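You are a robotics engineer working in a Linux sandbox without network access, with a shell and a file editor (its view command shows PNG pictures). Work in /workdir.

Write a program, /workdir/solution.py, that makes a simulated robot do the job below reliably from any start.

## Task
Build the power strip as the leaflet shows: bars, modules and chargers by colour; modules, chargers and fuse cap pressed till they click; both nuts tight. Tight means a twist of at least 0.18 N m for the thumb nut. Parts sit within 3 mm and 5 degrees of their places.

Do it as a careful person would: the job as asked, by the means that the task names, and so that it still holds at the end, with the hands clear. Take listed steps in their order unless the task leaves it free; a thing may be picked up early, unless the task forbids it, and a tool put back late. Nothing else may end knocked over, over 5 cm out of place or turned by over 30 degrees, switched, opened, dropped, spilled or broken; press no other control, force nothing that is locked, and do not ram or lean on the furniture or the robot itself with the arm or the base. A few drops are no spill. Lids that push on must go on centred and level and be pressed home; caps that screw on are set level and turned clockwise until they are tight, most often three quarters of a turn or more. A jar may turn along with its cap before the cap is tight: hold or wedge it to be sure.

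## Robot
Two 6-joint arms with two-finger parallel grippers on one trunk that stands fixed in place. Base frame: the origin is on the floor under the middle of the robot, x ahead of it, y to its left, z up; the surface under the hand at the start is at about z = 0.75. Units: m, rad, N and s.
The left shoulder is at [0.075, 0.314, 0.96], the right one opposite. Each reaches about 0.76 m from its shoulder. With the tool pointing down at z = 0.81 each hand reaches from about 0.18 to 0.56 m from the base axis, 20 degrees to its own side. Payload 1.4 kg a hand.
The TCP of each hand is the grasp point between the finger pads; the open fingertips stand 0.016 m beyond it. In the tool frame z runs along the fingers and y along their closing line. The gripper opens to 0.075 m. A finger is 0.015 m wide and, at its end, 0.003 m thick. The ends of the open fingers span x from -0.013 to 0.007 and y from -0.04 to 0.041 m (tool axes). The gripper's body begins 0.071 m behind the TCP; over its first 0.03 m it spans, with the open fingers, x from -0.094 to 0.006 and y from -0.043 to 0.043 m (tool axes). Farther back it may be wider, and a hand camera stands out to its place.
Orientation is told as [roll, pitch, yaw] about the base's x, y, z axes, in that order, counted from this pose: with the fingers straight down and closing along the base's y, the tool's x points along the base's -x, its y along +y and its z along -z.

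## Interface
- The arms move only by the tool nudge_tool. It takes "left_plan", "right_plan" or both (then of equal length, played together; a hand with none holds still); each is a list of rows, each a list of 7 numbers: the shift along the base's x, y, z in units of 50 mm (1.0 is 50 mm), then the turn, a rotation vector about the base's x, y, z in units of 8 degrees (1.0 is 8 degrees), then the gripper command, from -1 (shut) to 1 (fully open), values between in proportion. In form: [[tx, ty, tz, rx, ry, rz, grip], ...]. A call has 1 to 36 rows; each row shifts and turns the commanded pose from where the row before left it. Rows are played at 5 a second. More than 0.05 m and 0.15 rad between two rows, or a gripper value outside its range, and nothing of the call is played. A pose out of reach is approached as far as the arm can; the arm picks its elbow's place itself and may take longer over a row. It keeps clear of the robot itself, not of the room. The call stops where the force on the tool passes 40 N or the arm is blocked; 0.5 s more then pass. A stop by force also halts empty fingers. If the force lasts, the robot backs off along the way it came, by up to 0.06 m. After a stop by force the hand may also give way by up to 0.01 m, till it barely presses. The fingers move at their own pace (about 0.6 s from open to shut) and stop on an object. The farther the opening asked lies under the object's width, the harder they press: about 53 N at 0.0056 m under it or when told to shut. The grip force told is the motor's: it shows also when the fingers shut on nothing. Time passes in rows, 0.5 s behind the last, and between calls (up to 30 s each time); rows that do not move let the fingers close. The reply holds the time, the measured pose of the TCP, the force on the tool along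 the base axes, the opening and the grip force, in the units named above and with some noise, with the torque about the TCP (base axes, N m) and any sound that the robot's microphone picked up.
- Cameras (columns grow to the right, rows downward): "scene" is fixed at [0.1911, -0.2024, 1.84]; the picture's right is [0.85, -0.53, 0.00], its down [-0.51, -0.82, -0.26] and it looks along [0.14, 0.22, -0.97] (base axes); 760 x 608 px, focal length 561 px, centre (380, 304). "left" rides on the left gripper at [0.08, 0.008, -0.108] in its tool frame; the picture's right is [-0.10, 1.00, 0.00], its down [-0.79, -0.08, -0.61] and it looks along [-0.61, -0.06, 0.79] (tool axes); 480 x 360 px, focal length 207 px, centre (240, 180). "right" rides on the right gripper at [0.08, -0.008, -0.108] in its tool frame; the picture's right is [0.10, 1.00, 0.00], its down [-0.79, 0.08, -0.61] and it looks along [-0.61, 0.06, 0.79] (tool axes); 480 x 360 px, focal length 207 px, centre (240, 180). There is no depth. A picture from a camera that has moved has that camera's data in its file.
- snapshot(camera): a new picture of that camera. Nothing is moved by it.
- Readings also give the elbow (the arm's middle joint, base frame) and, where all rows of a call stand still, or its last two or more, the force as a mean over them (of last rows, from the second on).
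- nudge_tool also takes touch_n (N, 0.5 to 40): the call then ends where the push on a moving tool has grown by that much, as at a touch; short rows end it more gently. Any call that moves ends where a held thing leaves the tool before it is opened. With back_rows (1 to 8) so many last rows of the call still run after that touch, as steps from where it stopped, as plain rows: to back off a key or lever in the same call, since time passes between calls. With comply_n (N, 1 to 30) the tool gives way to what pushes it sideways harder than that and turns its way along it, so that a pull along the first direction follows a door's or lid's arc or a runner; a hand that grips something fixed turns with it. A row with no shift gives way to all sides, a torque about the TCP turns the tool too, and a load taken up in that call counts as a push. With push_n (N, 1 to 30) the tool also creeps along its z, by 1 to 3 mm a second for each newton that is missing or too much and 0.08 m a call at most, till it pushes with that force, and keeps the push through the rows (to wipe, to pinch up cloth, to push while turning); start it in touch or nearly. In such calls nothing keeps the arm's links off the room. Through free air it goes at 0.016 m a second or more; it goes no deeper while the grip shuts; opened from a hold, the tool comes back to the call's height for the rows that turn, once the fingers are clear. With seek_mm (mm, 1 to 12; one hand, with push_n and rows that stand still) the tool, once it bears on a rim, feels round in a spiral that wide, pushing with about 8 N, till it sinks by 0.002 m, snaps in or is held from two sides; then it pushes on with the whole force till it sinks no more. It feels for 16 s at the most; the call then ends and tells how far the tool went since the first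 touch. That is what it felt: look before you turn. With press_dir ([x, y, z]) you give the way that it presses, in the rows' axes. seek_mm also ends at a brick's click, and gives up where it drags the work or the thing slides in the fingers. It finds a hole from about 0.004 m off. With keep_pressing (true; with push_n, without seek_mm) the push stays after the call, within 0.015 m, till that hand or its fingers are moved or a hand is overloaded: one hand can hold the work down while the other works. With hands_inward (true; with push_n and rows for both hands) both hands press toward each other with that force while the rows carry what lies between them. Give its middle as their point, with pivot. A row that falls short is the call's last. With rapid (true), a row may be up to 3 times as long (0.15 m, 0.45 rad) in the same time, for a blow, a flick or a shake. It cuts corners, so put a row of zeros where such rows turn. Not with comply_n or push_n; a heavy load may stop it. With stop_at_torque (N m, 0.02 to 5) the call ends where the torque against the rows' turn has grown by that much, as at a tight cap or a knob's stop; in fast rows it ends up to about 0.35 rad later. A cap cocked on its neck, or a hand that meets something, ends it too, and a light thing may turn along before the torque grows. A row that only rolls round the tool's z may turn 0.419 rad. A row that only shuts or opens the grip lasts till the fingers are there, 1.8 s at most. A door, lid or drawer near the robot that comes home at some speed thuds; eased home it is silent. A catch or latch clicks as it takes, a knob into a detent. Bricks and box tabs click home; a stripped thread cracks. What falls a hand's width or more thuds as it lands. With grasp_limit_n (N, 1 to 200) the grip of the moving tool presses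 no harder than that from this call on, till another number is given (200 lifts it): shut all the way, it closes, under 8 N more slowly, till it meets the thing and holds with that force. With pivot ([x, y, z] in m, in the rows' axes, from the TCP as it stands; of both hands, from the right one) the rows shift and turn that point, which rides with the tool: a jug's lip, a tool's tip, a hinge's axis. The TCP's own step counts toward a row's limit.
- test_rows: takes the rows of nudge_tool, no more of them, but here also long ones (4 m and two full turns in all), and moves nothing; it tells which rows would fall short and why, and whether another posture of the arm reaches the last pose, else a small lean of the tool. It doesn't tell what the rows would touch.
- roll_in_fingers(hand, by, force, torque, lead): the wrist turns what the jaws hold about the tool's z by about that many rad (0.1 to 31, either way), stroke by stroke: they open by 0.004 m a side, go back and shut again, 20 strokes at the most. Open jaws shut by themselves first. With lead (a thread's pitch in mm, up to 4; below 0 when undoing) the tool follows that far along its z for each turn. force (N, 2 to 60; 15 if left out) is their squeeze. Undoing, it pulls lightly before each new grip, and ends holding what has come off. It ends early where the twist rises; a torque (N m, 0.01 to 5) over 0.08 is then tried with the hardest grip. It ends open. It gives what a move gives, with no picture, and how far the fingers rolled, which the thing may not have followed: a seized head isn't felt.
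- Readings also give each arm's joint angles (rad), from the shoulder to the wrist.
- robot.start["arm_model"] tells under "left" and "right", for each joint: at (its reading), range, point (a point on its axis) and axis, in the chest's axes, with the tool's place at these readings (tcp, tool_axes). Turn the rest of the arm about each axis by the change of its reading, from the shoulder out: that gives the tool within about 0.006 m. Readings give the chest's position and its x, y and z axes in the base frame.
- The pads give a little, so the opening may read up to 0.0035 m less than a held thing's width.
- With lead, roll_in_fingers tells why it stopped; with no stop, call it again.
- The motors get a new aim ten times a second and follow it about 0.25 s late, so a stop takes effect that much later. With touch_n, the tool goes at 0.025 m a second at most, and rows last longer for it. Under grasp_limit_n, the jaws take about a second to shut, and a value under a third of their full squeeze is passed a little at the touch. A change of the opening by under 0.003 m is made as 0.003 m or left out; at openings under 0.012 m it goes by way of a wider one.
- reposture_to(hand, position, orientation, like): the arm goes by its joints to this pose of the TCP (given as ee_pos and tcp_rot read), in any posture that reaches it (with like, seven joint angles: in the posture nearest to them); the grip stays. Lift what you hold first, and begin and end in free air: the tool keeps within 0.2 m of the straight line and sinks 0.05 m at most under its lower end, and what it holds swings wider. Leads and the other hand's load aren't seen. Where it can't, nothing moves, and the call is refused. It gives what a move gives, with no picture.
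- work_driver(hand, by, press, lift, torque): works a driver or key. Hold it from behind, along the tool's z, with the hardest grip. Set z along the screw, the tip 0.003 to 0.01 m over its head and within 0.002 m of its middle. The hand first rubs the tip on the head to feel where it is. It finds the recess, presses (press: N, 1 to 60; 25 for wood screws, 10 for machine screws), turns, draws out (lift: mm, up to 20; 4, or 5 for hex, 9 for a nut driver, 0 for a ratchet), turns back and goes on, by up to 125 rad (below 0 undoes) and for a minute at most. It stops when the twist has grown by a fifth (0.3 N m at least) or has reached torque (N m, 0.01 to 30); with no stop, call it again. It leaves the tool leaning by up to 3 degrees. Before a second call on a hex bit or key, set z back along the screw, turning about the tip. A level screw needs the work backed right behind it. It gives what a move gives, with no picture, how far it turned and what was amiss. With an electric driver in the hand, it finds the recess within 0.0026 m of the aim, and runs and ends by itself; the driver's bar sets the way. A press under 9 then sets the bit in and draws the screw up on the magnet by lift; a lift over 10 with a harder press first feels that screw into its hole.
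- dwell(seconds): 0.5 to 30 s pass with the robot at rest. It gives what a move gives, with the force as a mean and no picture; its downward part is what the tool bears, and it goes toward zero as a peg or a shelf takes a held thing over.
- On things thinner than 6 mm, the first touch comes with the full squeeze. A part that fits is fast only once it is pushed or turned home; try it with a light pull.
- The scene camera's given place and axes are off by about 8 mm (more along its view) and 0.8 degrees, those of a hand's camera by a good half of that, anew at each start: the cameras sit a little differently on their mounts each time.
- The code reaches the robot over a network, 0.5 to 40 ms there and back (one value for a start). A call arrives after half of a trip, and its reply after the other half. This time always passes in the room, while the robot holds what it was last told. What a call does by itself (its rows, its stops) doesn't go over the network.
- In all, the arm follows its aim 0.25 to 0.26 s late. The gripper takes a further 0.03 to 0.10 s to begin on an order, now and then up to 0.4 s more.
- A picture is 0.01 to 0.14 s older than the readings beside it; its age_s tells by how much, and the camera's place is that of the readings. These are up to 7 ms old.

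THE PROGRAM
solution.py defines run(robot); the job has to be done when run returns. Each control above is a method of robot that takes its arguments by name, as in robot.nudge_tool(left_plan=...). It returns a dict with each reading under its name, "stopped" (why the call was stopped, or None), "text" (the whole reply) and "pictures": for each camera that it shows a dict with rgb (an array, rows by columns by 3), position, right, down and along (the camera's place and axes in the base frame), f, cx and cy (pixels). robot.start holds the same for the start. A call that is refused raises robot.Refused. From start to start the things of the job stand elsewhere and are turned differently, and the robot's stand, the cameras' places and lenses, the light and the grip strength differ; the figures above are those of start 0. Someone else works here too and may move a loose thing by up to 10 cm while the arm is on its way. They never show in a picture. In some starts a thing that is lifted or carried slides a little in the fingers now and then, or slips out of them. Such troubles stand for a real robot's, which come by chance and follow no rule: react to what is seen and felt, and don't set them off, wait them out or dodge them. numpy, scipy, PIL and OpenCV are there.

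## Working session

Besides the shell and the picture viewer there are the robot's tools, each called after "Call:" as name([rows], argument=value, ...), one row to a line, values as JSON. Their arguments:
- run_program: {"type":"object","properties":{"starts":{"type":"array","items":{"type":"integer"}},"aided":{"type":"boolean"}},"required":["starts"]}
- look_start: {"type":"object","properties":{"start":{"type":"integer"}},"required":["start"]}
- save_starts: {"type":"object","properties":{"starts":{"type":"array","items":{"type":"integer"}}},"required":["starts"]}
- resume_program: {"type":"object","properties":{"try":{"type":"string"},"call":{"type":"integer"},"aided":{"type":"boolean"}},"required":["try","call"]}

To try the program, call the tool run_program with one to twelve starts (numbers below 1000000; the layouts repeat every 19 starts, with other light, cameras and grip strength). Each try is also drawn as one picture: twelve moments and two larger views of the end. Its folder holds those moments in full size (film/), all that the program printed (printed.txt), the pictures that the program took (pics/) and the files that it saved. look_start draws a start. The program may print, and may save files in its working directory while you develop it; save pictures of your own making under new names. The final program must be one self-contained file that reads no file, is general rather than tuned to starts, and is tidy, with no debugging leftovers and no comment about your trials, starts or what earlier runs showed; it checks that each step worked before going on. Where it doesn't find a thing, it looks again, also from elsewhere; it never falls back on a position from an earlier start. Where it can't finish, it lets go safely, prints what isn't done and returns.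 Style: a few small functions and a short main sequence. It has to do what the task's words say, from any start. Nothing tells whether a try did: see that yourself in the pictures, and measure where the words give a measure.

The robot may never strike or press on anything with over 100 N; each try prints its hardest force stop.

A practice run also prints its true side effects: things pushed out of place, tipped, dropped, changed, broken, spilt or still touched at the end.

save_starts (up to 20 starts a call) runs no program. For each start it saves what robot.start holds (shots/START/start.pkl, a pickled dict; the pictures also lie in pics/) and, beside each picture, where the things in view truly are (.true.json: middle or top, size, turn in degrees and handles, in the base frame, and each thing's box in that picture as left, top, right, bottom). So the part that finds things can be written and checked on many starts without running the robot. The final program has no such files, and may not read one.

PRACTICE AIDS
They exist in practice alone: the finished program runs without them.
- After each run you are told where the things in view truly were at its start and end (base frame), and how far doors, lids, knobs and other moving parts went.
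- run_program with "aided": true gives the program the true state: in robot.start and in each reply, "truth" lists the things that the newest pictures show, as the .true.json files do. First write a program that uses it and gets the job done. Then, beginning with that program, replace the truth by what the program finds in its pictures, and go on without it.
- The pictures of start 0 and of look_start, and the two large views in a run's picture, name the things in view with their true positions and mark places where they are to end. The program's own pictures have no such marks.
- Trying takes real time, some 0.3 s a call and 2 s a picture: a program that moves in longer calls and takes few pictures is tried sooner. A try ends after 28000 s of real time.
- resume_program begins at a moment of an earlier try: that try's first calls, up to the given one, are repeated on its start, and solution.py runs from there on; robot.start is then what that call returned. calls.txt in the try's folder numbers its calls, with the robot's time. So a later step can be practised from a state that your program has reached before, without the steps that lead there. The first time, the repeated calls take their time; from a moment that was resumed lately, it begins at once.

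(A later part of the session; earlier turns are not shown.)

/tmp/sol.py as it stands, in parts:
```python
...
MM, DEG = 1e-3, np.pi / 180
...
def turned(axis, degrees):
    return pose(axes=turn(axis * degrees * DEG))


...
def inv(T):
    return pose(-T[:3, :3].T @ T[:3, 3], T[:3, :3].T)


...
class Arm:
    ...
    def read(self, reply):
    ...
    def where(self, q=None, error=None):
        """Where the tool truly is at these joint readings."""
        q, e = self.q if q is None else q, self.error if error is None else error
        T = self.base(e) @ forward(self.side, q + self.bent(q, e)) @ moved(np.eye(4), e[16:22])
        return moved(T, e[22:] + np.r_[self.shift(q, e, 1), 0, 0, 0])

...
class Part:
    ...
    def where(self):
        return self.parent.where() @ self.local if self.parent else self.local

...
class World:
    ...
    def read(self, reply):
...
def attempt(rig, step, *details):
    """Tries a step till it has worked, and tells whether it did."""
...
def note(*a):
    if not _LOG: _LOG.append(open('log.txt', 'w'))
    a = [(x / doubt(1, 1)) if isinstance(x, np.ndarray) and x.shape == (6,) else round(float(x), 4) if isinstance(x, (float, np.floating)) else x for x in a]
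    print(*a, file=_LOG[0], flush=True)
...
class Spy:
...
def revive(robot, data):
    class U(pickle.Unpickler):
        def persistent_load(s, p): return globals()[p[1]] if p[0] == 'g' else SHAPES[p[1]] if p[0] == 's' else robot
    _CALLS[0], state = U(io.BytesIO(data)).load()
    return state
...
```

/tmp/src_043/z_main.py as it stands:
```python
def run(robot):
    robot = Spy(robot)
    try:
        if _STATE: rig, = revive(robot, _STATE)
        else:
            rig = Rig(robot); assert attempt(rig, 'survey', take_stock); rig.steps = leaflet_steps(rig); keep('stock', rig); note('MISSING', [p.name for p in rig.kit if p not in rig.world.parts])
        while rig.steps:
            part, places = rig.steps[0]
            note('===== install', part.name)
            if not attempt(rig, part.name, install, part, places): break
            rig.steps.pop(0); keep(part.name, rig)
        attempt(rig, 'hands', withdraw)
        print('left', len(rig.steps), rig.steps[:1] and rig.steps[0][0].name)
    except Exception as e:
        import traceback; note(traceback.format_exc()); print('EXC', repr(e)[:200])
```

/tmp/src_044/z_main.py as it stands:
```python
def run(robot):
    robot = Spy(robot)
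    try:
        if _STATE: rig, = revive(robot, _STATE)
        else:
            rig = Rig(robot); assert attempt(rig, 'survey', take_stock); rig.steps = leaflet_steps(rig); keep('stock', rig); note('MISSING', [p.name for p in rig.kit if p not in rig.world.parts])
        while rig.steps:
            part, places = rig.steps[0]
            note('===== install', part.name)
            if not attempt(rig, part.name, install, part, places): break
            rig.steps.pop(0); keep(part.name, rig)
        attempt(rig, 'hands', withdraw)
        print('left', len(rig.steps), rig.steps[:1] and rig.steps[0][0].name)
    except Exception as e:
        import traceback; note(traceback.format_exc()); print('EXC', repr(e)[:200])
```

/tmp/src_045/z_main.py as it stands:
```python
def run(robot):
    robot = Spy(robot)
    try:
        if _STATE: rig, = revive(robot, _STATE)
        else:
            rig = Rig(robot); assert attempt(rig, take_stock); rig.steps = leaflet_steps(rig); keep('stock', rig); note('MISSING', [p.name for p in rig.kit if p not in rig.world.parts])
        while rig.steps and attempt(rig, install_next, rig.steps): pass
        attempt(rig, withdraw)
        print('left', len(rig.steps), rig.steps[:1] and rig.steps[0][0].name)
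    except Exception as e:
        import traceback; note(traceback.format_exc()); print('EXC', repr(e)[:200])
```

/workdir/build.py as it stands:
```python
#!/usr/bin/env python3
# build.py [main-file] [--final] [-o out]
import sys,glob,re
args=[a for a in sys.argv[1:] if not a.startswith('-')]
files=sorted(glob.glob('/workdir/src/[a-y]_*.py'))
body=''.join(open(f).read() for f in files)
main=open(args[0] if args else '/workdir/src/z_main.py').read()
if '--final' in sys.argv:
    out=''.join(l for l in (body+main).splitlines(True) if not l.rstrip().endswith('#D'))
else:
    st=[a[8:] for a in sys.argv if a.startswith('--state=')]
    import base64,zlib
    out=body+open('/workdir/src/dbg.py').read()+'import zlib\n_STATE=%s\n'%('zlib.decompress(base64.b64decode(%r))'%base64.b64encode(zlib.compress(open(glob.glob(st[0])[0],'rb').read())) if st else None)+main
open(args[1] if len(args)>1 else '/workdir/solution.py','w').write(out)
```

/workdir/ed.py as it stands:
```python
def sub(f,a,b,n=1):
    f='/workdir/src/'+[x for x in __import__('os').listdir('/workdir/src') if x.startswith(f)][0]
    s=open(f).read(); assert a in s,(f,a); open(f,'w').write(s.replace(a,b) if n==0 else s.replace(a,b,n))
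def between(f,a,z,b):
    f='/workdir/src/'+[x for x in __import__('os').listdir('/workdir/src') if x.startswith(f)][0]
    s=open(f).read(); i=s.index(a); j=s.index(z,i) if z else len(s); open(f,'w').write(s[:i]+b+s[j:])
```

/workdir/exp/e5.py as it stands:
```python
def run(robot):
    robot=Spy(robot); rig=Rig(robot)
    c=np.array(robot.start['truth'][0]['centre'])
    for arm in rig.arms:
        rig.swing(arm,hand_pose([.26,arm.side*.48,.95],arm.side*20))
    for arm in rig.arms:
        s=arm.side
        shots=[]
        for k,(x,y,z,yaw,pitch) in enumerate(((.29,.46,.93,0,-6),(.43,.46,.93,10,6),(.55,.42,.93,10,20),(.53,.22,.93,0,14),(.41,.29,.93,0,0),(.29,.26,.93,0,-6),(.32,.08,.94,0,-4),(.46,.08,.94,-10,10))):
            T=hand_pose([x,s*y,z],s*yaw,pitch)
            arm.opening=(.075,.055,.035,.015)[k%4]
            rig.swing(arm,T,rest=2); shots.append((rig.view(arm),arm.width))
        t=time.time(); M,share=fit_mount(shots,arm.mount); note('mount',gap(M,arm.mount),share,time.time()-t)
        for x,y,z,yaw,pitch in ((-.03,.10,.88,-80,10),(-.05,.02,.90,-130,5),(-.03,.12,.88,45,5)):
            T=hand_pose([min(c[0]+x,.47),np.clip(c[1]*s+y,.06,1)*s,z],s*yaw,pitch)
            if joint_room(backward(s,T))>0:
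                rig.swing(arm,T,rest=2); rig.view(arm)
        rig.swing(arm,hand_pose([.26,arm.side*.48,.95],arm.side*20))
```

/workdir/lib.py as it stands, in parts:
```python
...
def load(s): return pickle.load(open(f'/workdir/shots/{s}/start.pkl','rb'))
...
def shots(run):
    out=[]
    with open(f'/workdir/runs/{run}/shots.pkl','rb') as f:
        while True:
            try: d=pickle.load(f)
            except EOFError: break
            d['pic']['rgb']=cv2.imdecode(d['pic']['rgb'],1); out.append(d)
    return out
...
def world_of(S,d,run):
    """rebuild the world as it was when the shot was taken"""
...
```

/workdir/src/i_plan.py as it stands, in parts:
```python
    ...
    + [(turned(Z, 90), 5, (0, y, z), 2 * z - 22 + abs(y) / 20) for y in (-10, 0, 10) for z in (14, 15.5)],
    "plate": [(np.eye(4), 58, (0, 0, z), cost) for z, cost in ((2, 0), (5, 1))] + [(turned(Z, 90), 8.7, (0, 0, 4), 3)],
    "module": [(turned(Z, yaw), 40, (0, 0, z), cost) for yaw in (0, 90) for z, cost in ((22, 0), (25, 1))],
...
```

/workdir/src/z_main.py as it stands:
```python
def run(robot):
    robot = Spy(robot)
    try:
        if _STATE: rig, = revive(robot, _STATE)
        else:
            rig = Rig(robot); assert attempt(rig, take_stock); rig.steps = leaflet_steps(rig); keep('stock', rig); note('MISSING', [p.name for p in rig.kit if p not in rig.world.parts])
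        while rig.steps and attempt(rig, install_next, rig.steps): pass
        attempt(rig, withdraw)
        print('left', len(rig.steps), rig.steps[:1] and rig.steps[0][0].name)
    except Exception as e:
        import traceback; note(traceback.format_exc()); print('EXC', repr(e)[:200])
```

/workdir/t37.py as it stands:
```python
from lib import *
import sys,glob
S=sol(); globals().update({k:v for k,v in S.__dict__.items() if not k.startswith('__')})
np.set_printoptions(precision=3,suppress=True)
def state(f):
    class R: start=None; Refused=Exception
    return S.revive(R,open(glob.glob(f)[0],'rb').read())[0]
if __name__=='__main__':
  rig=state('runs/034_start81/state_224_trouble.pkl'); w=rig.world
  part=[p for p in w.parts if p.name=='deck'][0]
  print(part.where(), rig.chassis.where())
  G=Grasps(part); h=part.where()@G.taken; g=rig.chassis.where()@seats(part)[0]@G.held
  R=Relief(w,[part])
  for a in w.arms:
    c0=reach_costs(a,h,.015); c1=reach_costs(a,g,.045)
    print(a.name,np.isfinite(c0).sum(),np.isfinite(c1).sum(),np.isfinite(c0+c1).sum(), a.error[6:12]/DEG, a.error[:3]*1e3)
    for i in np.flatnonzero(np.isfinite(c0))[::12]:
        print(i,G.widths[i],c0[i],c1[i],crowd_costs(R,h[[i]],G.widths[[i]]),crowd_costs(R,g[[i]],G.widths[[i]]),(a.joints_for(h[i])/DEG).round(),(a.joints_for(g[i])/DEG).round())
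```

```bash
cd /workdir && export OMP_NUM_THREADS=1 && python3 - <<'EOF'
from ed import *
sub('i','''for z, cost in ((2, 0), (5, 1))] + [(turned(Z, 90), 8.7, (0, 0, 4), 3)],''','''for z, cost in ((2, 0), (5, 1), (9, 20))]
    + [(turned(Z, 90), 8.7, (0, 0, z), cost) for z, cost in ((4, 3), (7, 12), (9, 20))],''')
EOF
cat > exp/m_one.py <<'EOF'
def run(robot):
    robot = Spy(robot)
    try:
        rig, = revive(robot, _STATE)
        print(attempt(rig, install_next, rig.steps))
    except Exception as e:
        import traceback; note(traceback.format_exc()); print('EXC', repr(e)[:200])
EOF
python3 build.py exp/m_one.py '--state=runs/044_start162/state_465*'
```

```text
(no output)
```

Call:
resume_program(try="044_start162", call=465, aided=true)

```text
start 162: the program ran to its end; ended at 694 s after 55 calls; force stops 0; side effects: none; picture: runs/046_start162/film.png
truly, at the start (base frame, m): strip chassis middle [0.488, 0.121, 0.784], turned -87.0 degrees; brown bus bar middle [0.596, 0.312, 0.761], turned -87.0 degrees; green bus bar middle [0.678, 0.267, 0.759], turned -99.0 degrees; blue bus bar middle [0.563, 0.31, 0.761], turned -87.0 degrees; module deck middle [0.622, -0.085, 0.766], turned -90.0 degrees; face plate middle [0.372, 0.109, 0.764], turned -86.0 degrees; end block middle [0.389, -0.133, 0.76], turned -92.0 degrees; end block middle [0.39, -0.351, 0.76], turned -104.0 degrees; cartridge fuse middle [0.498, 0.457, 0.769], turned -87.0 degrees; fuse module middle [0.435, 0.49, 0.766], turned -44.0 degrees; lamp module middle [0.412, 0.399, 0.765], turned -67.0 degrees; white socket module middle [0.337, 0.458, 0.764], turned -25.0 degrees; red socket module middle [0.51, 0.398, 0.764], turned 1.0 degrees; blue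 socket module middle [0.341, 0.384, 0.764], turned -90.0 degrees; usb module middle [0.331, 0.593, 0.764], turned -124.0 degrees; thumb nut middle [0.463, -0.107, 0.758], turned -19.0 degrees
truly, at the end (base frame, m): strip chassis middle [0.488, 0.121, 0.784], turned -87.0 degrees; brown bus bar middle [0.469, 0.119, 0.767], turned -87.0 degrees; module deck middle [0.487, 0.121, 0.782], turned -87.0 degrees; face plate middle [0.487, 0.121, 0.805], turned -87.0 degrees; end block middle [0.478, 0.293, 0.793], turned -87.0 degrees; end block middle [0.496, -0.051, 0.793], turned -88.0 degrees; fuse module middle [0.481, 0.246, 0.799], turned -87.0 degrees; lamp module middle [0.412, 0.399, 0.765], turned -67.0 degrees; white socket module middle [0.337, 0.458, 0.764], turned -25.0 degrees; red socket module middle [0.51, 0.398, 0.764], turned 1.0 degrees; blue socket module middle [0.341, 0.384, 0.764], turned -90.0 degrees; usb module middle [0.331, 0.593, 0.764], turned -124.0 degrees; thumb nut middle [0.463, -0.107, 0.758], turned -19.0 degrees; thumb nut middle [0.337, -0.23, 0.758], turned -62.0 degrees; fuse cap middle [0.532, 0.619, 0.762], turned -100.0 degrees; white test charger middle [0.392, -0.267, 0.761], turned 89.0 degrees
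True
```

```bash
cd /workdir && export OMP_NUM_THREADS=1 && python3 build.py && python3 -c "import solution" && cp -r src /tmp/src_047
```

```text
(no output)
```

Call:
run_program(starts=[210,211,212,213,214,215,216,217,218,219])

```text
start 210: the program ran to its end; ended at 1792 s after 1188 calls; force stops 0; side effects: none; picture: runs/047_start210/film.png
truly, at the start (base frame, m): strip chassis middle [0.538, -0.029, 0.784], turned -87.0 degrees; brown bus bar middle [0.646, 0.162, 0.761], turned -87.0 degrees; green bus bar middle [0.679, 0.164, 0.761], turned -87.0 degrees; blue bus bar middle [0.613, 0.16, 0.761], turned -87.0 degrees; module deck middle [0.669, -0.192, 0.766], turned -91.0 degrees; face plate middle [0.398, -0.034, 0.764], turned -84.0 degrees; end block middle [0.415, -0.278, 0.76], turned 153.0 degrees; end block middle [0.659, -0.435, 0.76], turned -161.0 degrees; cartridge fuse middle [0.548, 0.307, 0.769], turned -87.0 degrees; fuse module middle [0.436, 0.306, 0.766], turned -79.0 degrees; lamp module middle [0.477, 0.236, 0.765], turned -167.0 degrees; white socket module middle [0.453, 0.374, 0.764], turned -83.0 degrees; red socket module middle [0.546, 0.254, 0.764], turned -78.0 degrees; blue socket module middle [0.385, 0.213, 0.764], turned -64.0 degrees; usb module middle [0.531, 0.388, 0.764], turned -131.0 degrees; thumb nut middle [0.573, -0.317, 0.758], turned -107.0 degrees
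truly, at the end (base frame, m): strip chassis middle [0.538, -0.029, 0.784], turned -87.0 degrees; brown bus bar middle [0.519, -0.028, 0.767], turned -87.0 degrees; module deck middle [0.539, -0.03, 0.782], turned -87.0 degrees; face plate middle [0.539, -0.03, 0.805], turned 93.0 degrees; end block middle [0.53, 0.143, 0.793], turned 93.0 degrees; end block middle [0.547, -0.201, 0.793], turned -87.0 degrees; fuse module middle [0.532, 0.095, 0.799], turned -87.0 degrees; lamp module middle [0.535, 0.045, 0.799], turned 93.0 degrees; white socket module middle [0.537, -0.005, 0.797], turned 93.0 degrees; red socket module middle [0.54, -0.055, 0.797], turned -88.0 degrees; blue socket module middle [0.543, -0.104, 0.797], turned -87.0 degrees; usb module middle [0.545, -0.154, 0.797], turned -87.0 degrees; thumb nut middle [0.529, 0.143, 0.815], turned -49.0 degrees; thumb nut middle [0.547, -0.201, 0.815], turned -123.0 degrees; fuse cap middle [0.532, 0.095, 0.823], turned 166.0 degrees; white test charger middle [0.537, -0.005, 0.825], turned -86.0 degrees
black module: it is not where it was
left 0 []

start 211: the program ran to its end; ended at 1678 s after 1196 calls; force stops 0; side effects: none; picture: runs/047_start211/film.png
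truly, at the start (base frame, m): strip chassis middle [0.388, -0.029, 0.784], turned -87.0 degrees; brown bus bar middle [0.496, 0.162, 0.761], turned -87.0 degrees; green bus bar middle [0.529, 0.164, 0.761], turned -87.0 degrees; blue bus bar middle [0.463, 0.16, 0.761], turned -87.0 degrees; module deck middle [0.541, -0.195, 0.766], turned -94.0 degrees; face plate middle [0.253, -0.08, 0.764], turned -82.0 degrees; end block middle [0.358, -0.256, 0.761], turned -93.0 degrees; end block middle [0.331, -0.453, 0.76], turned 4.0 degrees; cartridge fuse middle [0.398, 0.307, 0.769], turned -87.0 degrees; fuse module middle [0.246, 0.267, 0.766], turned -74.0 degrees; lamp module middle [0.314, 0.272, 0.765], turned -81.0 degrees; white socket module middle [0.227, 0.366, 0.764], turned 22.0 degrees; red socket module middle [0.399, 0.227, 0.764], turned -87.0 degrees; blue socket module middle [0.248, 0.178, 0.764], turned 59.0 degrees; usb module middle [0.414, 0.467, 0.764], turned 73.0 degrees; thumb nut middle [0.296, -0.369, 0.758], turned -33.0 degrees
truly, at the end (base frame, m): strip chassis middle [0.388, -0.029, 0.784], turned -87.0 degrees; module deck middle [0.388, -0.029, 0.782], turned -87.0 degrees; face plate middle [0.388, -0.03, 0.805], turned -87.0 degrees; end block middle [0.378, 0.142, 0.793], turned -87.0 degrees; end block middle [0.396, -0.201, 0.793], turned 93.0 degrees; fuse module middle [0.381, 0.096, 0.799], turned -87.0 degrees; lamp module middle [0.384, 0.046, 0.799], turned -87.0 degrees; white socket module middle [0.387, -0.004, 0.797], turned -87.0 degrees; red socket module middle [0.389, -0.054, 0.797], turned -87.0 degrees; blue socket module middle [0.392, -0.104, 0.797], turned -87.0 degrees; usb module middle [0.395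, -0.154, 0.797], turned -87.0 degrees; thumb nut middle [0.397, -0.201, 0.815], turned 12.0 degrees; thumb nut middle [0.379, 0.143, 0.815], turned -120.0 degrees; fuse cap middle [0.381, 0.096, 0.823], turned 175.0 degrees; white test charger middle [0.387, -0.005, 0.825], turned -86.0 degrees; red test charger middle [0.389, -0.054, 0.825], turned -86.0 degrees
left 0 []

start 212: the program ran to its end; ended at 577 s after 301 calls; force stops 0; side effects: none; picture: runs/047_start212/film.png
truly, at the start (base frame, m): strip chassis middle [0.438, 0.021, 0.784], turned -87.0 degrees; brown bus bar middle [0.546, 0.212, 0.761], turned -87.0 degrees; green bus bar middle [0.61, 0.211, 0.751], turned -87.0 degrees; blue bus bar middle [0.513, 0.21, 0.761], turned -87.0 degrees; module deck middle [0.567, -0.182, 0.766], turned -87.0 degrees; face plate middle [0.303, 0.011, 0.764], turned -85.0 degrees; end block middle [0.323, -0.413, 0.76], turned -152.0 degrees; end block middle [0.485, -0.289, 0.76], turned -168.0 degrees; cartridge fuse middle [0.448, 0.357, 0.769], turned -87.0 degrees; fuse module middle [0.372, 0.393, 0.766], turned -97.0 degrees; lamp module middle [0.371, 0.267, 0.765], turned -87.0 degrees; white socket module middle [0.275, 0.397, 0.764], turned 56.0 degrees; red socket module middle [0.443, 0.289, 0.764], turned -91.0 degrees; blue socket module middle [0.3, 0.26, 0.764], turned -51.0 degrees; usb module middle [0.449, 0.505, 0.764], turned 151.0 degrees; thumb nut middle [0.349, -0.251, 0.758], turned 94.0 degrees
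truly, at the end (base frame, m): strip chassis middle [0.438, 0.021, 0.784], turned -87.0 degrees; brown bus bar middle [0.419, 0.019, 0.767], turned -87.0 degrees; green bus bar middle [0.624, 0.075, 0.751], turned -93.0 degrees; blue bus bar middle [0.457, 0.023, 0.767], turned -87.0 degrees; module deck middle [0.563, -0.183, 0.766], turned -85.0 degrees; face plate middle [0.303, 0.011, 0.764], turned -85.0 degrees; end block middle [0.323, -0.413, 0.76], turned -152.0 degrees; end block middle [0.485, -0.289, 0.76], turned -168.0 degrees; cartridge fuse middle [0.448, 0.357, 0.769], turned -87.0 degrees; fuse module middle [0.372, 0.393, 0.766], turned -97.0 degrees; lamp module middle [0.371, 0.267, 0.765], turned -87.0 degrees; white socket module middle [0.275, 0.397, 0.764], turned 56.0 degrees; red socket module middle [0.443, 0.289, 0.764], turned -91.0 degrees; blue socket module middle [0.3, 0.26, 0.764], turned -51.0 degrees; usb module middle [0.449, 0.505, 0.764], turned 151.0 degrees; thumb nut middle [0.349, -0.251, 0.758], turned 94.0 degrees
green bar: the fingers did not close on it
green bar: the arm was stopped
green bar: the fingers did not close on it
green bar: the fingers did not close on it
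green bar: no hand can bring it to its place
green bar: no hand can bring it to its place
green bar: no hand can bring it to its place
green bar: no hand can bring it to its place
green bar: no hand can bring it to its place
left 18 green bar

start 213: the program ran to its end; ended at 1864 s after 1264 calls; force stops 0; side effects: none; picture: runs/047_start213/film.png
truly, at the start (base frame, m): strip chassis middle [0.384, 0.123, 0.784], turned -88.0 degrees; brown bus bar middle [0.496, 0.312, 0.761], turned -87.0 degrees; green bus bar middle [0.529, 0.314, 0.761], turned -87.0 degrees; blue bus bar middle [0.463, 0.31, 0.761], turned -87.0 degrees; module deck middle [0.56, -0.044, 0.766], turned -86.0 degrees; face plate middle [0.276, 0.113, 0.764], turned -84.0 degrees; end block middle [0.258, -0.125, 0.76], turned 9.0 degrees; end block middle [0.323, -0.195, 0.76], turned -4.0 degrees; fuse module middle [0.318, 0.441, 0.766], turned -169.0 degrees; lamp module middle [0.325, 0.373, 0.765], turned -92.0 degrees; white socket module middle [0.219, 0.55, 0.764], turned 151.0 degrees; red socket module middle [0.399, 0.367, 0.764], turned -81.0 degrees; blue socket module middle [0.246, 0.394, 0.764], turned -170.0 degrees; usb module middle [0.471, 0.631, 0.764], turned -97.0 degrees; thumb nut middle [0.436, -0.174, 0.758], turned -150.0 degrees; thumb nut middle [0.278, -0.321, 0.758], turned 65.0 degrees
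truly, at the end (base frame, m): strip chassis middle [0.384, 0.123, 0.784], turned -88.0 degrees; module deck middle [0.385, 0.122, 0.782], turned -88.0 degrees; face plate middle [0.385, 0.122, 0.805], turned -88.0 degrees; end block middle [0.379, 0.294, 0.793], turned -88.0 degrees; end block middle [0.39, -0.05, 0.793], turned 92.0 degrees; fuse module middle [0.38, 0.247, 0.799], turned 92.0 degrees; lamp module middle [0.382, 0.197, 0.799], turned 92.0 degrees; white socket module middle [0.384, 0.147, 0.797], turned 92.0 degrees; red socket module middle [0.386, 0.097, 0.797], turned 92.0 degrees; blue socket module middle [0.387, 0.047, 0.797], turned -88.0 degrees; usb module middle [0.389, -0.003, 0.797], turned 92.0 degrees; thumb nut middle [0.378, 0.295, 0.815], turned -7.0 degrees; thumb nut middle [0.39, -0.049, 0.815], turned -4.0 degrees; fuse cap middle [0.38, 0.247, 0.823], turned 20.0 degrees; white test charger middle [0.384, 0.147, 0.825], turned -88.0 degrees; red test charger middle [0.386, 0.098, 0.826], turned 93.0 degrees
deck: the fingers did not close on it
deck: it is not where it was
left 0 []

start 214: the program ran to its end; ended at 2535 s after 2196 calls; force stops 0; side effects: none; picture: runs/047_start214/film.png
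truly, at the start (base frame, m): strip chassis middle [0.538, -0.079, 0.784], turned -87.0 degrees; brown bus bar middle [0.646, 0.112, 0.761], turned -87.0 degrees; green bus bar middle [0.679, 0.114, 0.761], turned -87.0 degrees; blue bus bar middle [0.613, 0.11, 0.761], turned -87.0 degrees; module deck middle [0.673, -0.248, 0.766], turned -88.0 degrees; face plate middle [0.423, -0.085, 0.764], turned -87.0 degrees; end block middle [0.402, -0.357, 0.76], turned -92.0 degrees; end block middle [0.398, -0.433, 0.76], turned 42.0 degrees; fuse module middle [0.496, 0.29, 0.766], turned -111.0 degrees; lamp module middle [0.473, 0.183, 0.765], turned -71.0 degrees; white socket module middle [0.397, 0.284, 0.764], turned 43.0 degrees; red socket module middle [0.547, 0.161, 0.764], turned 5.0 degrees; blue socket module middle [0.397, 0.194, 0.764], turned -111.0 degrees; usb module middle [0.4, 0.362, 0.764], turned -99.0 degrees; thumb nut middle [0.663, -0.521, 0.758], turned 106.0 degrees; thumb nut middle [0.438, -0.555, 0.758], turned 76.0 degrees
truly, at the end (base frame, m): strip chassis middle [0.538, -0.079, 0.784], turned -87.0 degrees; brown bus bar middle [0.519, -0.081, 0.767], turned -87.0 degrees; module deck middle [0.538, -0.079, 0.782], turned -87.0 degrees; face plate middle [0.538, -0.079, 0.805], turned 93.0 degrees; end block middle [0.529, 0.092, 0.793], turned -87.0 degrees; end block middle [0.546, -0.25, 0.793], turned -87.0 degrees; fuse module middle [0.532, 0.045, 0.799], turned -87.0 degrees; lamp module middle [0.534, -0.005, 0.799], turned -87.0 degrees; white socket module middle [0.537, -0.055, 0.797], turned 2.0 degrees; red socket module middle [0.539, -0.104, 0.797], turned 93.0 degrees; blue socket module middle [0.542,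 -0.154, 0.797], turned -88.0 degrees; usb module middle [0.544, -0.204, 0.797], turned -87.0 degrees; thumb nut middle [0.529, 0.093, 0.815], turned 130.0 degrees; thumb nut middle [0.547, -0.25, 0.815], turned 98.0 degrees; fuse cap middle [0.532, 0.045, 0.823], turned 153.0 degrees; white test charger middle [0.53, -0.055, 0.841], turned 92.0 degrees
white module: it lies another way round
white charger: it does not go in
white charger: it does not go in
white charger: the fingers did not close on it
white charger: the fingers did not close on it
white charger: it is not where it was
white charger: it does not go in
white charger: it does not go in
white charger: it does not go in
left 3 white charger

start 215: the program ran to its end; ended at 1734 s after 1169 calls; force stops 0; side effects: none; picture: runs/047_start215/film.png
truly, at the start (base frame, m): strip chassis middle [0.438, 0.021, 0.784], turned -87.0 degrees; brown bus bar middle [0.546, 0.212, 0.761], turned -87.0 degrees; green bus bar middle [0.606, 0.211, 0.759], turned -89.0 degrees; blue bus bar middle [0.513, 0.21, 0.761], turned -87.0 degrees; module deck middle [0.557, -0.144, 0.766], turned -83.0 degrees; face plate middle [0.323, 0.015, 0.764], turned -87.0 degrees; end block middle [0.451, -0.485, 0.76], turned -149.0 degrees; end block middle [0.305, -0.223, 0.76], turned -1.0 degrees; cartridge fuse middle [0.448, 0.357, 0.769], turned -87.0 degrees; fuse module middle [0.356, 0.341, 0.766], turned -71.0 degrees; lamp module middle [0.388, 0.265, 0.765], turned -84.0 degrees; white socket module middle [0.336, 0.429, 0.764], turned -20.0 degrees; red socket module middle [0.452, 0.285, 0.764], turned -81.0 degrees; blue socket module middle [0.289, 0.273, 0.764], turned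 -93.0 degrees; usb module middle [0.308, 0.506, 0.764], turned 92.0 degrees; thumb nut middle [0.529, -0.38, 0.758], turned 32.0 degrees
truly, at the end (base frame, m): strip chassis middle [0.438, 0.021, 0.784], turned -87.0 degrees; module deck middle [0.437, 0.021, 0.782], turned -87.0 degrees; face plate middle [0.437, 0.021, 0.805], turned -87.0 degrees; end block middle [0.446, -0.151, 0.793], turned -87.0 degrees; end block middle [0.429, 0.192, 0.793], turned 93.0 degrees; fuse module middle [0.431, 0.146, 0.799], turned -87.0 degrees; lamp module middle [0.434, 0.096, 0.799], turned -87.0 degrees; white socket module middle [0.436, 0.046, 0.797], turned -87.0 degrees; red socket module middle [0.439, -0.004, 0.797], turned -87.0 degrees; blue socket module middle [0.441, -0.054, 0.797], turned -87.0 degrees; usb module middle [0.444, -0.104, 0.797], turned -87.0 degrees; thumb nut middle [0.446, -0.151, 0.815], turned 25.0 degrees; thumb nut middle [0.429, 0.193, 0.815], turned 74.0 degrees; fuse cap middle [0.431, 0.146, 0.823], turned -19.0 degrees; white test charger middle [0.436, 0.046, 0.825], turned -87.0 degrees; red test charger middle [0.439, -0.004, 0.825], turned -85.0 degrees
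left 0 []

start 216: the program ran to its end; ended at 442 s after 271 calls; force stops 0; side effects: none; picture: runs/047_start216/film.png
truly, at the start (base frame, m): strip chassis middle [0.329, 0.059, 0.784], turned 95.0 degrees; brown bus bar middle [0.446, 0.262, 0.761], turned -87.0 degrees; green bus bar middle [0.508, 0.271, 0.751], turned -84.0 degrees; blue bus bar middle [0.413, 0.26, 0.761], turned -87.0 degrees; module deck middle [0.468, -0.128, 0.766], turned -90.0 degrees; face plate middle [0.205, 0.063, 0.764], turned -84.0 degrees; end block middle [0.411, -0.397, 0.76], turned 22.0 degrees; end block middle [0.33, -0.439, 0.76], turned -177.0 degrees; cartridge fuse middle [0.348, 0.407, 0.769], turned -87.0 degrees; fuse module middle [0.279, 0.428, 0.766], turned -88.0 degrees; lamp module middle [0.287, 0.339, 0.765], turned -89.0 degrees; white socket module middle [0.184, 0.451, 0.764], turned -32.0 degrees; red socket module middle [0.35, 0.302, 0.764], turned 4.0 degrees; blue socket module middle [0.189, 0.339, 0.764], turned -72.0 degrees; usb module middle [0.416, 0.461, 0.764], turned -100.0 degrees; thumb nut middle [0.381, -0.219, 0.758], turned -110.0 degrees
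truly, at the end (base frame, m): strip chassis middle [0.329, 0.059, 0.784], turned 95.0 degrees; brown bus bar middle [0.348, 0.059, 0.767], turned -85.0 degrees; green bus bar middle [0.5, 0.269, 0.751], turned -87.0 degrees; blue bus bar middle [0.413, 0.26, 0.761], turned -87.0 degrees; module deck middle [0.468, -0.128, 0.766], turned -90.0 degrees; face plate middle [0.205, 0.063, 0.764], turned -84.0 degrees; end block middle [0.411, -0.397, 0.76], turned 22.0 degrees; end block middle [0.33, -0.439, 0.76], turned -177.0 degrees; cartridge fuse middle [0.348, 0.407, 0.769], turned -87.0 degrees; fuse module middle [0.279, 0.428, 0.766], turned -88.0 degrees; lamp module middle [0.287, 0.339, 0.765], turned -89.0 degrees; white socket module middle [0.184, 0.451, 0.764], turned -32.0 degrees; red socket module middle [0.35, 0.302, 0.764], turned 4.0 degrees; blue socket module middle [0.189, 0.339, 0.764], turned -72.0 degrees; usb module middle [0.416, 0.461, 0.764], turned -100.0 degrees; thumb nut middle [0.381, -0.219, 0.758], turned -110.0 degrees
green bar: the arm was stopped
green bar: the arm was stopped
green bar: the arm was stopped
green bar: the arm was stopped
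green bar: the arm was stopped
green bar: the hand cannot get there
green bar: the arm was stopped
green bar: the arm was stopped
left 19 green bar

start 217: the program ran to its end; ended at 1782 s after 1248 calls; force stops 0; side effects: none; picture: runs/047_start217/film.png
truly, at the start (base frame, m): strip chassis middle [0.427, -0.088, 0.784], turned -88.0 degrees; brown bus bar middle [0.546, 0.112, 0.761], turned -87.0 degrees; green bus bar middle [0.579, 0.114, 0.761], turned -87.0 degrees; blue bus bar middle [0.513, 0.11, 0.761], turned -87.0 degrees; module deck middle [0.567, -0.282, 0.766], turned -87.0 degrees; face plate middle [0.33, -0.116, 0.764], turned -87.0 degrees; end block middle [0.341, -0.373, 0.76], turned -89.0 degrees; end block middle [0.342, -0.489, 0.76], turned 102.0 degrees; fuse module middle [0.464, 0.335, 0.766], turned -10.0 degrees; lamp module middle [0.371, 0.169, 0.765], turned -89.0 degrees; white socket module middle [0.312, 0.247, 0.764], turned -11.0 degrees; red socket module middle [0.436, 0.19, 0.764], turned -90.0 degrees; blue socket module middle [0.308, 0.12, 0.764], turned -93.0 degrees; usb module middle [0.263, 0.359, 0.764], turned -96.0 degrees; thumb nut middle [0.659, -0.349, 0.758], turned -83.0 degrees; thumb nut middle [0.499, -0.553, 0.758], turned -93.0 degrees
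truly, at the end (base frame, m): strip chassis middle [0.427, -0.088, 0.784], turned -88.0 degrees; brown bus bar middle [0.409, -0.09, 0.767], turned -88.0 degrees; module deck middle [0.427, -0.089, 0.782], turned -88.0 degrees; face plate middle [0.427, -0.089, 0.805], turned -88.0 degrees; end block middle [0.422, 0.083, 0.793], turned 92.0 degrees; end block middle [0.432, -0.26, 0.793], turned -89.0 degrees; fuse module middle [0.424, 0.036, 0.799], turned -88.0 degrees; lamp module middle [0.425, -0.014, 0.799], turned -89.0 degrees; white socket module middle [0.426, -0.064, 0.797], turned 91.0 degrees; red socket module middle [0.428, -0.114, 0.797], turned -89.0 degrees; blue socket module middle [0.429, -0.164, 0.797], turned -88.0 degrees; usb module middle [0.43, -0.214, 0.797], turned 91.0 degrees; thumb nut middle [0.423, 0.084, 0.815], turned -34.0 degrees; thumb nut middle [0.432, -0.26, 0.815], turned -75.0 degrees; fuse cap middle [0.424, 0.036, 0.823], turned 20.0 degrees; white test charger middle [0.426, -0.064, 0.825], turned -88.0 degrees
white charger: the hand cannot get there
white charger: it is not where it was
left 0 []

start 218: the program ran to its end; ended at 1835 s after 1377 calls; force stops 0; side effects: none; picture: runs/047_start218/film.png
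truly, at the start (base frame, m): strip chassis middle [0.476, 0.035, 0.784], turned -87.0 degrees; brown bus bar middle [0.596, 0.212, 0.761], turned -87.0 degrees; green bus bar middle [0.636, 0.21, 0.761], turned -87.0 degrees; blue bus bar middle [0.563, 0.21, 0.761], turned -87.0 degrees; module deck middle [0.624, -0.187, 0.766], turned -91.0 degrees; face plate middle [0.373, 0.015, 0.764], turned -87.0 degrees; end block middle [0.377, -0.221, 0.76], turned -59.0 degrees; end block middle [0.372, -0.405, 0.76], turned -64.0 degrees; fuse module middle [0.387, 0.356, 0.766], turned -93.0 degrees; lamp module middle [0.425, 0.292, 0.765], turned -88.0 degrees; white socket module middle [0.442, 0.433, 0.764], turned 121.0 degrees; red socket module middle [0.505, 0.311, 0.765], turned 74.0 degrees; blue socket module middle [0.355, 0.273, 0.764], turned -95.0 degrees; usb module middle [0.573, 0.496, 0.764], turned 81.0 degrees; thumb nut middle [0.542, -0.282, 0.758], turned 87.0 degrees; thumb nut middle [0.515, -0.464, 0.758], turned 130.0 degrees
truly, at the end (base frame, m): strip chassis middle [0.475, 0.035, 0.784], turned -87.0 degrees; module deck middle [0.476, 0.035, 0.782], turned -87.0 degrees; face plate middle [0.476, 0.034, 0.805], turned -87.0 degrees; end block middle [0.466, 0.208, 0.793], turned -87.0 degrees; end block middle [0.484, -0.137, 0.793], turned 93.0 degrees; fuse module middle [0.469, 0.159, 0.799], turned -87.0 degrees; lamp module middle [0.472, 0.11, 0.799], turned -87.0 degrees; white socket module middle [0.474, 0.06, 0.797], turned 93.0 degrees; red socket module middle [0.477, 0.01, 0.797], turned -87.0 degrees; blue socket module middle [0.479, -0.04, 0.797], turned 93.0 degrees; usb module middle [0.482, -0.09, 0.797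], turned -87.0 degrees; thumb nut middle [0.467, 0.207, 0.815], turned 131.0 degrees; thumb nut middle [0.484, -0.137, 0.815], turned 111.0 degrees; fuse cap middle [0.469, 0.159, 0.823], turned 31.0 degrees; white test charger middle [0.474, 0.06, 0.825], turned -87.0 degrees; red test charger middle [0.477, 0.01, 0.825], turned -87.0 degrees
left 0 []

start 219: the program ran to its end; ended at 1840 s after 1328 calls; force stops 0; side effects: none; picture: runs/047_start219/film.png
truly, at the start (base frame, m): strip chassis middle [0.488, 0.121, 0.784], turned -87.0 degrees; brown bus bar middle [0.596, 0.312, 0.761], turned -87.0 degrees; green bus bar middle [0.678, 0.267, 0.759], turned -99.0 degrees; blue bus bar middle [0.563, 0.31, 0.761], turned -87.0 degrees; module deck middle [0.622, -0.085, 0.766], turned -90.0 degrees; face plate middle [0.372, 0.109, 0.764], turned -86.0 degrees; end block middle [0.389, -0.133, 0.76], turned -92.0 degrees; end block middle [0.39, -0.351, 0.76], turned -104.0 degrees; fuse module middle [0.435, 0.49, 0.766], turned -44.0 degrees; lamp module middle [0.412, 0.399, 0.765], turned -67.0 degrees; white socket module middle [0.337, 0.458, 0.764], turned -25.0 degrees; red socket module middle [0.51, 0.398, 0.764], turned 1.0 degrees; blue socket module middle [0.341, 0.384, 0.764], turned -90.0 degrees; usb module middle [0.331, 0.593, 0.764], turned -124.0 degrees; thumb nut middle [0.463, -0.107, 0.758], turned -19.0 degrees; thumb nut middle [0.337, -0.23, 0.758], turned -62.0 degrees
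truly, at the end (base frame, m): strip chassis middle [0.488, 0.121, 0.784], turned -87.0 degrees; module deck middle [0.489, 0.121, 0.782], turned -87.0 degrees; face plate middle [0.489, 0.122, 0.805], turned -87.0 degrees; end block middle [0.48, 0.293, 0.793], turned -87.0 degrees; end block middle [0.497, -0.05, 0.793], turned -88.0 degrees; fuse module middle [0.482, 0.246, 0.799], turned -87.0 degrees; lamp module middle [0.485, 0.196, 0.799], turned -87.0 degrees; white socket module middle [0.488, 0.146, 0.797], turned -87.0 degrees; red socket module middle [0.49, 0.096, 0.797], turned -87.0 degrees; blue socket module middle [0.493, 0.046, 0.797], turned 93.0 degrees; usb module middle [0.495, -0.004, 0.797], turned 93.0 degrees; thumb nut middle [0.479, 0.293, 0.815], turned 130.0 degrees; thumb nut middle [0.497, -0.051, 0.815], turned -68.0 degrees; fuse cap middle [0.482, 0.246, 0.823], turned -139.0 degrees; white test charger middle [0.488, 0.145, 0.825], turned -86.0 degrees; red test charger middle [0.49, 0.097, 0.825], turned 93.0 degrees
left 0 []
```

```bash
cd /workdir; ./st 047_start216 'install green bar' 45 '^see|shot|route|KEEP|guess|discover' 210; echo; ./st 047_start212 'install green bar' 16 '^see|shot|route|KEEP|guess|discover' 210; ./sm 047_start212
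```

```text
===== install green bar
way green bar 11.379 [(0, 3622, 1)] 1 2
#114 184.8 r 19 at [258.9 -479.3 950.4] lag [-1.6 0.8 1.7] F [0.6 0.5 0.8] w 19.9
#115 188.3 l 14 at [504. 315.7 798.6] lag [1.7 0.8 -2.3] F [-1.4 0.2 -0. ] w 43.3
#117 189.5 l 3 at [504.4 315.6 774.1] lag [0.4 0.9 -2.3] F [0.8 1.3 1. ] w 32.4
 miss [-1.5 -1.1 -1.3 -0.2 0.3 0.1]
#118 190.5 l 2 at [506.5 316.6 774.4] lag [4.2 1.8 4.3] F [0.5 0.4 -0.4] w 32.4
 miss [0.6 -0.1 -1. -0.1 -0.2 -0.3]
#120 191.6 l 2 at [506.9 316.6 769.5] lag [-1.6 1.6 -5. ] F [-1.4 0.8 1.5] w 32.4
 miss [0.9 -0.2 2.8 0. -0.3 0.5]
#121 192.7 l 3 at [506.5 315.9 768.2] lag [-9.5 -1.3 -19.2] F [-0.4 0.1 7.5] w 32.4
#122 194.3 l 5 at [503.3 316.1 768.3] lag [6.2 2. -9.2] F [-2.7 -0.2 4. ] w 20.7 felt [-11.5 -4.4 -2.2 -0.9 2.4 -0.3]
#123 195.4 l 3 at [502.4 315.5 767.7] lag [-6.4 -1.4 -16.4] F [0.5 0. 6.5] w 20.3
 TRUE green bar est [510.8 272. 751.4] 96.1 true None
#125 196.9 l 2 {G: 15} at [506.3 316.3 767.1] lag [-6.8 -2.4 -16.6] F [-0.9 -0.1 5.4] w 17.5
#127 198.3 l 7 at [506.6 316.4 785.4] lag [-0.3 -0.2 -0.9] F [-0.4 0.1 0.3] w 0.4 stopped in row 4 (left hand): the held thing left the tool
TROUBLE green bar: the arm was stopped
#128 200.4 l 2 {G: 200} at [506.7 316.3 785.4] lag [-0.4 -0.1 -0.9] F [0.2 -0.1 -0.2] w 15.6
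#129 202.0 l 5 at [507.2 316.2 830.6] lag [1.1 0.2 3.8] F [0.8 -0.2 -1.4] w 15.6
#130 205.4 l 14 at [516.7 243.7 923.6] lag [-0.6 -1.4 2.1] F [-0.3 0.1 -0.5] w 74.5
#132 208.3 l 11 at [389.6 266.7 925.2] lag [-1.3 0.1 1.7] F [1.9 -0.2 0.5] w 74.5
#134 212.4 l 17 at [561. 389.2 935.3] lag [1.5 0.6 -2.8] F [-1.8 -0.7 -0.6] w 74.5
#136 214.9 l 9 at [446.3 464.7 928.9] lag [-1.3 1.8 1. ] F [3.4 1.5 1.1] w 74.5
way green bar 14.4237 [(0, 3307, 1)] 1 2
#138 225.5 l 17 at [502.3 319.3 795. ] lag [-1.4 -0.8 -3.8] F [-0.2 0. 0.4] w 42.5
#140 226.8 l 3 at [502.6 316.8 776. ] lag [-2.3 -1.1 -4.1] F [-0.2 1.1 1.1] w 32.4
 miss [1.1 0.6 -0. -0.1 -0.2 0.3]
#142 227.9 l 2 at [501.6 315.9 768.8] lag [-2.1 -0.6 -5.4] F [0.7 1.9 3.9] w 32.4 felt [-6. 2.4 -6.4 0.3 1.3 0.4]
 miss [0. -0.3 1.3 -0.1 -0.3 -0.1]
#143 229.1 l 3 at [501. 316.4 768.2] lag [-10.3 2.2 -18. ] F [0.2 0.1 4.3] w 32.4
#144 230.8 l 6 at [498.5 315.6 767.7] lag [4.8 0.8 -8.5] F [-5.4 0.3 3.6] w 20.7 felt [-11.3 1.1 -2.2 0. 2.2 0.3]
#145 232.0 l 3 at [497.7 316. 767.7] lag [-10.2 2.3 -18.4] F [0. -0.5 5.5] w 20.7
 TRUE green bar est [505.8 271.7 751.9] 95.6 true None
#147 233.3 l 2 {G: 15} at [503.4 316.8 767.7] lag [-12.8 1.9 -18.4] F [0.2 -0. 5.5] w 17.5
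#149 234.5 l 7 at [503.2 315.7 786.2] lag [0.1 0.1 0.1] F [0.6 0.3 -0. ] w 0.0 stopped in row 4 (left hand): the held thing left the tool
TROUBLE green bar: the arm was stopped
#150 236.6 l 2 {G: 200} at [503.2 315.7 786.3] lag [0.2 -0.3 -0. ] F [-0.4 -0. -0. ] w 14.8
#151 238.2 l 5 at [502.6 315.9 831.5] lag [2.1 0.7 3.7] F [-0.4 0.4 0. ] w 14.8
#152 242.4 l 18 at [545.4 198.5 933.6] lag [0.6 -0.4 3.5] F [1.3 -0.5 -0.2] w 74.9
#154 247.1 l 20 at [410.5 271.6 934.8] lag [-0.8 0.9 0.7] F [2.1 0.1 0.8] w 74.9
#156 249.6 l 9 at [460.7 106.8 914.7] lag [2.5 -0.2 -2.1] F [-1.6 0.9 -0.5] w 74.9
#158 253.1 l 14 at [568.7 447.8 901. ] lag [0.9 -0.3 -1.5] F [-0.8 0.1 0. ] w 74.9
way green bar 20.9779 [(0, 4249, 1)] 1 2
#160 265.1 l 28 at [501. 313.9 796.2] lag [0.1 -0.2 1.9] F [1.9 -0.3 0.3] w 42.9
#162 266.4 l 3 at [499.1 312.1 776.3] lag [-0.8 -1. -3.7] F [-2.7 0.3 0.4] w 32.0

===== install green bar
way green bar 26.2994 [(0, 3891, 1)] 1 2
#98 165.1 r 17 at [259.8 -480.7 950.2] lag [-1.4 0.2 0.6] F [2.6 -0.7 -0.3] w 20.0
#100 175.0 l 43 at [602.1 254.4 798.8] lag [1.2 3. 3.3] F [3. 0. -0.] w 43.5
#102 176.2 l 3 at [606.9 258.1 781.1] lag [-1.6 3. -3.5] F [2.7 0.2 0.4] w 27.3
 miss [1.6 0.2 3.1 0.1 -0.5 -0.2]
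#103 177.2 l 2 at [605.7 258. 778. ] lag [-0.3 1.9 2.1] F [2.2 0.8 0.8] w 27.3
 miss [0.5 0. -0. 0.1 -0.1 0.1]
#105 178.3 l 2 at [608.1 258.4 771.3] lag [-2. 0.7 -4.4] F [-0.2 0.5 1.2] w 27.3
 miss [2.2 0.6 2.8 -0.1 -0.6 0.1]
#106 179.2 l 2 at [604.1 258. 767.3] lag [-1.5 0.7 -2.1] F [-1.4 0.6 0. ] w 27.3
 miss [-1.9 0.3 -1.2 0.1 0.5 -0.1]
#107 180.6 l 3 at [603.8 258.9 766.3] lag [-13. 3.7 -21. ] F [3.7 0.6 4.6] w 27.3
#108 182.3 l 6 at [604.9 258.1 766.8] lag [-2.5 1.8 -10.4] F [-2.2 0.4 2.6] w 20.3
#109 183.7 l 4 at [604.6 258.9 765.7] lag [-18.5 5.8 -29.1] F [1. 0.9 5.9] w 20.3
 TRUE green bar est [609.3 211.7 752.1] 93.4 true None
== 212 L3 #301: broBA greBA <<green bar: the fingers did not close on it>> bluBA {#173 32 (left hand): the held thing left the tool; the commanded pose is now the} <<green bar: the arm was stopped>> <<green bar: the fingers did not close on it>> <<green bar: the fingers did not close on it>> <<green bar: no hand can bring it to its place>> <<green bar: no hand can bring it to its place>> <<green bar: no hand can bring it to its place>> <<green bar: no hand can bring it to its place>> <<green bar: no hand can bring it to its place>>
```

```bash
cd /workdir && for r in 042_start193 042_start197; do ./st $r 'install green bar' 18 '^see|shot|route|KEEP|guess|discover' 210; echo; done; ls /tmp | grep src_
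```

```text
===== install green bar
way green bar 29.7633 [(0, 2617, 1)] 1 2
#123 173.1 r 17 at [262.8 -482.2 948.4] lag [-3.6 2.7 2.3] F [1.6 -1.2 -0.2] w 19.8
#125 182.9 l 43 at [602.2 256.5 798.1] lag [1.5 0.3 3.9] F [1. -0.3 -0.2] w 43.5
#127 184.2 l 3 at [604.9 258.2 781.6] lag [-0.7 1. -6.5] F [-0.7 -0.5 0.6] w 24.4
 miss [0.1 0.1 4. -0. -0. 0.1]
#128 185.1 l 2 at [603.9 258.2 773.3] lag [0.6 0.2 1.2] F [2. -0.1 -0.2] w 24.4
 miss [-0.9 -0. -4.2 0. 0.2 0.1]
#129 186.0 l 2 at [605.8 257.6 781.3] lag [1.2 0.7 3. ] F [-4.5 0.3 0.7] w 24.4
 miss [1. -0.6 3.7 -0.1 -0.3 -0.3]
#130 186.9 l 2 at [605.2 258.2 776.5] lag [-0.9 0.7 -2.3] F [-1.4 0.1 1.2] w 24.4
 miss [0.4 0. -1.1 0. -0. 0. ]
#132 187.9 l 2 at [605.8 259.7 778.4] lag [0.1 -0.8 2.3] F [1.1 -0.7 -0.4] w 24.4
 miss [0.9 1.8 0.8 0.1 -0.1 0.5]
#133 188.9 l 2 at [605.1 257.6 776.3] lag [-0.5 -2. 2.8] F [0.7 -0.1 0.9] w 24.4
 miss [0.2 -0.3 -1.4 -0.2 -0. -0.3]
#134 189.8 l 2 at [606.4 258.6 770. ] lag [-2.6 -1.4 -5.9] F [0.2 -1.3 0.7] w 24.4
 miss [0.8 0.7 2. 0.1 -0.3 0.2]

===== install green bar
way green bar 11.383 [(0, 2362, 1)] 1 2
#98 171.6 r 19 at [260.4 -478.7 949.8] lag [-2.1 0.4 2. ] F [0.9 -0.2 0.6] w 20.2
#99 175.0 l 14 at [504. 320.1 796.3] lag [0.1 1.2 -0.8] F [-2.3 0. -0.1] w 43.6
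#101 176.2 l 3 at [504. 318.2 775.2] lag [-1.5 1.5 -3.2] F [-1.8 -0.7 0.1] w 32.4
 miss [-0.8 -1.5 0.1 -0.3 -0.2 -0.1]
#102 177.1 l 2 at [504.3 320. 775.2] lag [0.5 1.9 -0.5] F [-1.3 0.5 0.1] w 32.4
 miss [-0.5 0.3 0.1 0. 0.1 0.1]
#104 178.1 l 2 at [504.3 320. 769.7] lag [-1.1 -0.1 -6.1] F [-1.1 -0.8 5.3] w 32.4 felt [-7.2 -3.1 -8.9 -0.8 2. -0.5]
 miss [-0.5 0.3 3. 0. 0.3 -0. ]
#105 179.2 l 3 at [504.3 320.2 769.3] lag [-9.1 -1.9 -21.2] F [-0.5 0.3 7.1] w 32.4
#106 181.0 l 6 at [505.5 320.2 767.9] lag [2.8 -0.2 -9.5] F [-5.1 0.5 4.3] w 20.2 felt [-9. -2.3 -2.9 -0.1 2.1 0.2]
#107 182.1 l 3 at [504.5 319.8 767.5] lag [-7.2 -2.4 -17.5] F [-2.5 -0.3 6.1] w 20.2
 TRUE green bar est [509.7 275. 751.5] 96.0 true None
#109 183.3 l 2 {G: 15} at [507.3 320. 767.5] lag [-8.7 -3.5 -17.5] F [-1. -0.1 5.8] w 17.6
#110 185.2 l 7 at [507.5 320.1 795.1] lag [1.7 0.1 5.5] F [1.1 0.4 -1.5] w 17.6
 TRUE green bar est [514.2 275.1 779.2] 98.6 true None
in hand [-1.1 -0.1 0.1 -0.1 -0.6 0. ] 0.0176

src_017
src_019
src_034
src_036
src_038
src_039
src_041
src_042
src_043
src_044
src_045
src_047
src_before
src_pre43
```

```bash
cd /workdir && export OMP_NUM_THREADS=1 && sed -n 40,80p lib.py && cat > t72.py <<'EOF'
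# all flat-bar picks: hand attitude before closing vs outcome
from t37 import *
import re,pickle
for d in sorted(glob.glob('runs/0[3-9]*')):
    if d[5:8]<(sys.argv[1] if sys.argv[1:] else '034'): continue
    try: L=open(d+'/log.txt').read().split('\n')
    except: continue
    ev=[]
    for i,l in enumerate(L):
        m=re.match(r'  TRUE (\w+ bar) est \[(.*?)\]',l)
        if m and float(m[2].split()[2])<756.5 and 'grasp_limit' in L[i+1]:
            k=[int(x.split()[2]) for x in L[:i] if ' shot ' in x][-1]
            nxt=[]
            for x in L[i+1:]:
                if x.startswith('#') and ' w ' in x: nxt.append(x.split(' w ')[1].split()[0]+('!' if 'left the tool' in x else ''))
                if x.startswith(('TROUBLE','way')): nxt.append(x[:3]); break
            ev.append((k,m[1],nxt))
    if not ev: continue
    sh=[]
    with open(d+'/shots.pkl','rb') as f:
        for _ in range(ev[-1][0]+1): sh.append(pickle.load(f))
    for k,name,nxt in ev:
        s=sh[k]; s['pic']['rgb']=cv2.imdecode(s['pic']['rgb'],1)
        try: w,arm,v=world_of(S,s,d[5:]); H=arm.where()
        except Exception as e: print(d,e); continue
        B=[p for p in w.parts if p.name==name][0].where()
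        out=np.sign(H[0,1])
        print(d[5:],'L%d'%(int(d.split('start')[1])%19),name[:5],'x %.0f z %.1f'%(H[0,3]*1e3,H[2,3]*1e3),'outer up %.1f'%(np.arcsin(H[2,1]*out)/DEG),'pitch %.0f'%(np.arcsin(H[2,0])/DEG),'along %.0f'%((inv(H)@B)[0,3]*1e3),' '.join(nxt),flush=True)
EOF
timeout 550 python3 t72.py
```

```text
    import subprocess,sys,importlib
    subprocess.run(f'python3 /workdir/build.py {main} /tmp/sol.py',shell=True); sys.path.insert(0,'/tmp')
    return importlib.import_module('sol')
def world_of(S,d,run):
    """rebuild the world as it was when the shot was taken"""
    w=S.World(load(int(run.split('start')[1].split('_')[0])%19))
    w.parts=[S.Part(p['name']) for p in d['parts']]
    for a,s in zip(w.arms,d['arms']):
        a.__dict__.update(s); a.held=None if s['held'] is None else w.parts[s['held']]
    for p,s in zip(w.parts,d['parts']):
        p.local,p.slot,p.parent=s['local'],s['slot'],None if s['parent'] is None else (w.arms+w.parts)[s['parent']]
    w.cov=d['cov']; arm=w.arms[d['arm']=='right']
    return w,arm,S.View(d['pic'],arm,w.postures())
def plot(rows,name='a.png',W=1500,H=150):
    ims=[]
    for label,ys in rows:
        ys=np.atleast_2d(np.array(ys,float)); im=np.full((H,W,3),255,np.uint8); lo,hi=np.nanmin(ys),np.nanmax(ys)
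        for y,c in zip(ys,[(255,0,0),(0,150,0),(0,0,255),(0,0,0)]):
            P=np.int32(np.c_[np.linspace(5,W-5,len(y)),H-5-(y-lo)/(hi-lo+1e-12)*(H-10)]); cv2.polylines(im,[P],False,c,1,cv2.LINE_AA)
            for p in P: cv2.circle(im,tuple(p),2,c,-1)
        cv2.putText(im,'%s  %.2f..%.2f'%(label,lo,hi),(5,14),0,.5,(0,0,0)); im[-1]=0; ims.append(im)
    save(name,np.vstack(ims))
def light(run):
    out=[]
    with open(f'/workdir/runs/{run}/shots.pkl','rb') as f:
        while True:
            try: d=pickle.load(f)
            except EOFError: break
            del d['pic'],d['cov']; out.append(d)
    return outTraceback (most recent call last):
  File "/workdir/t72.py", line 20, in <module>
    with open(d+'/shots.pkl','rb') as f:
         ~~~~^^^^^^^^^^^^^^^^^^^^^
FileNotFoundError: [Errno 2] No such file or directory: 'runs/034_start79/shots.pkl'
```

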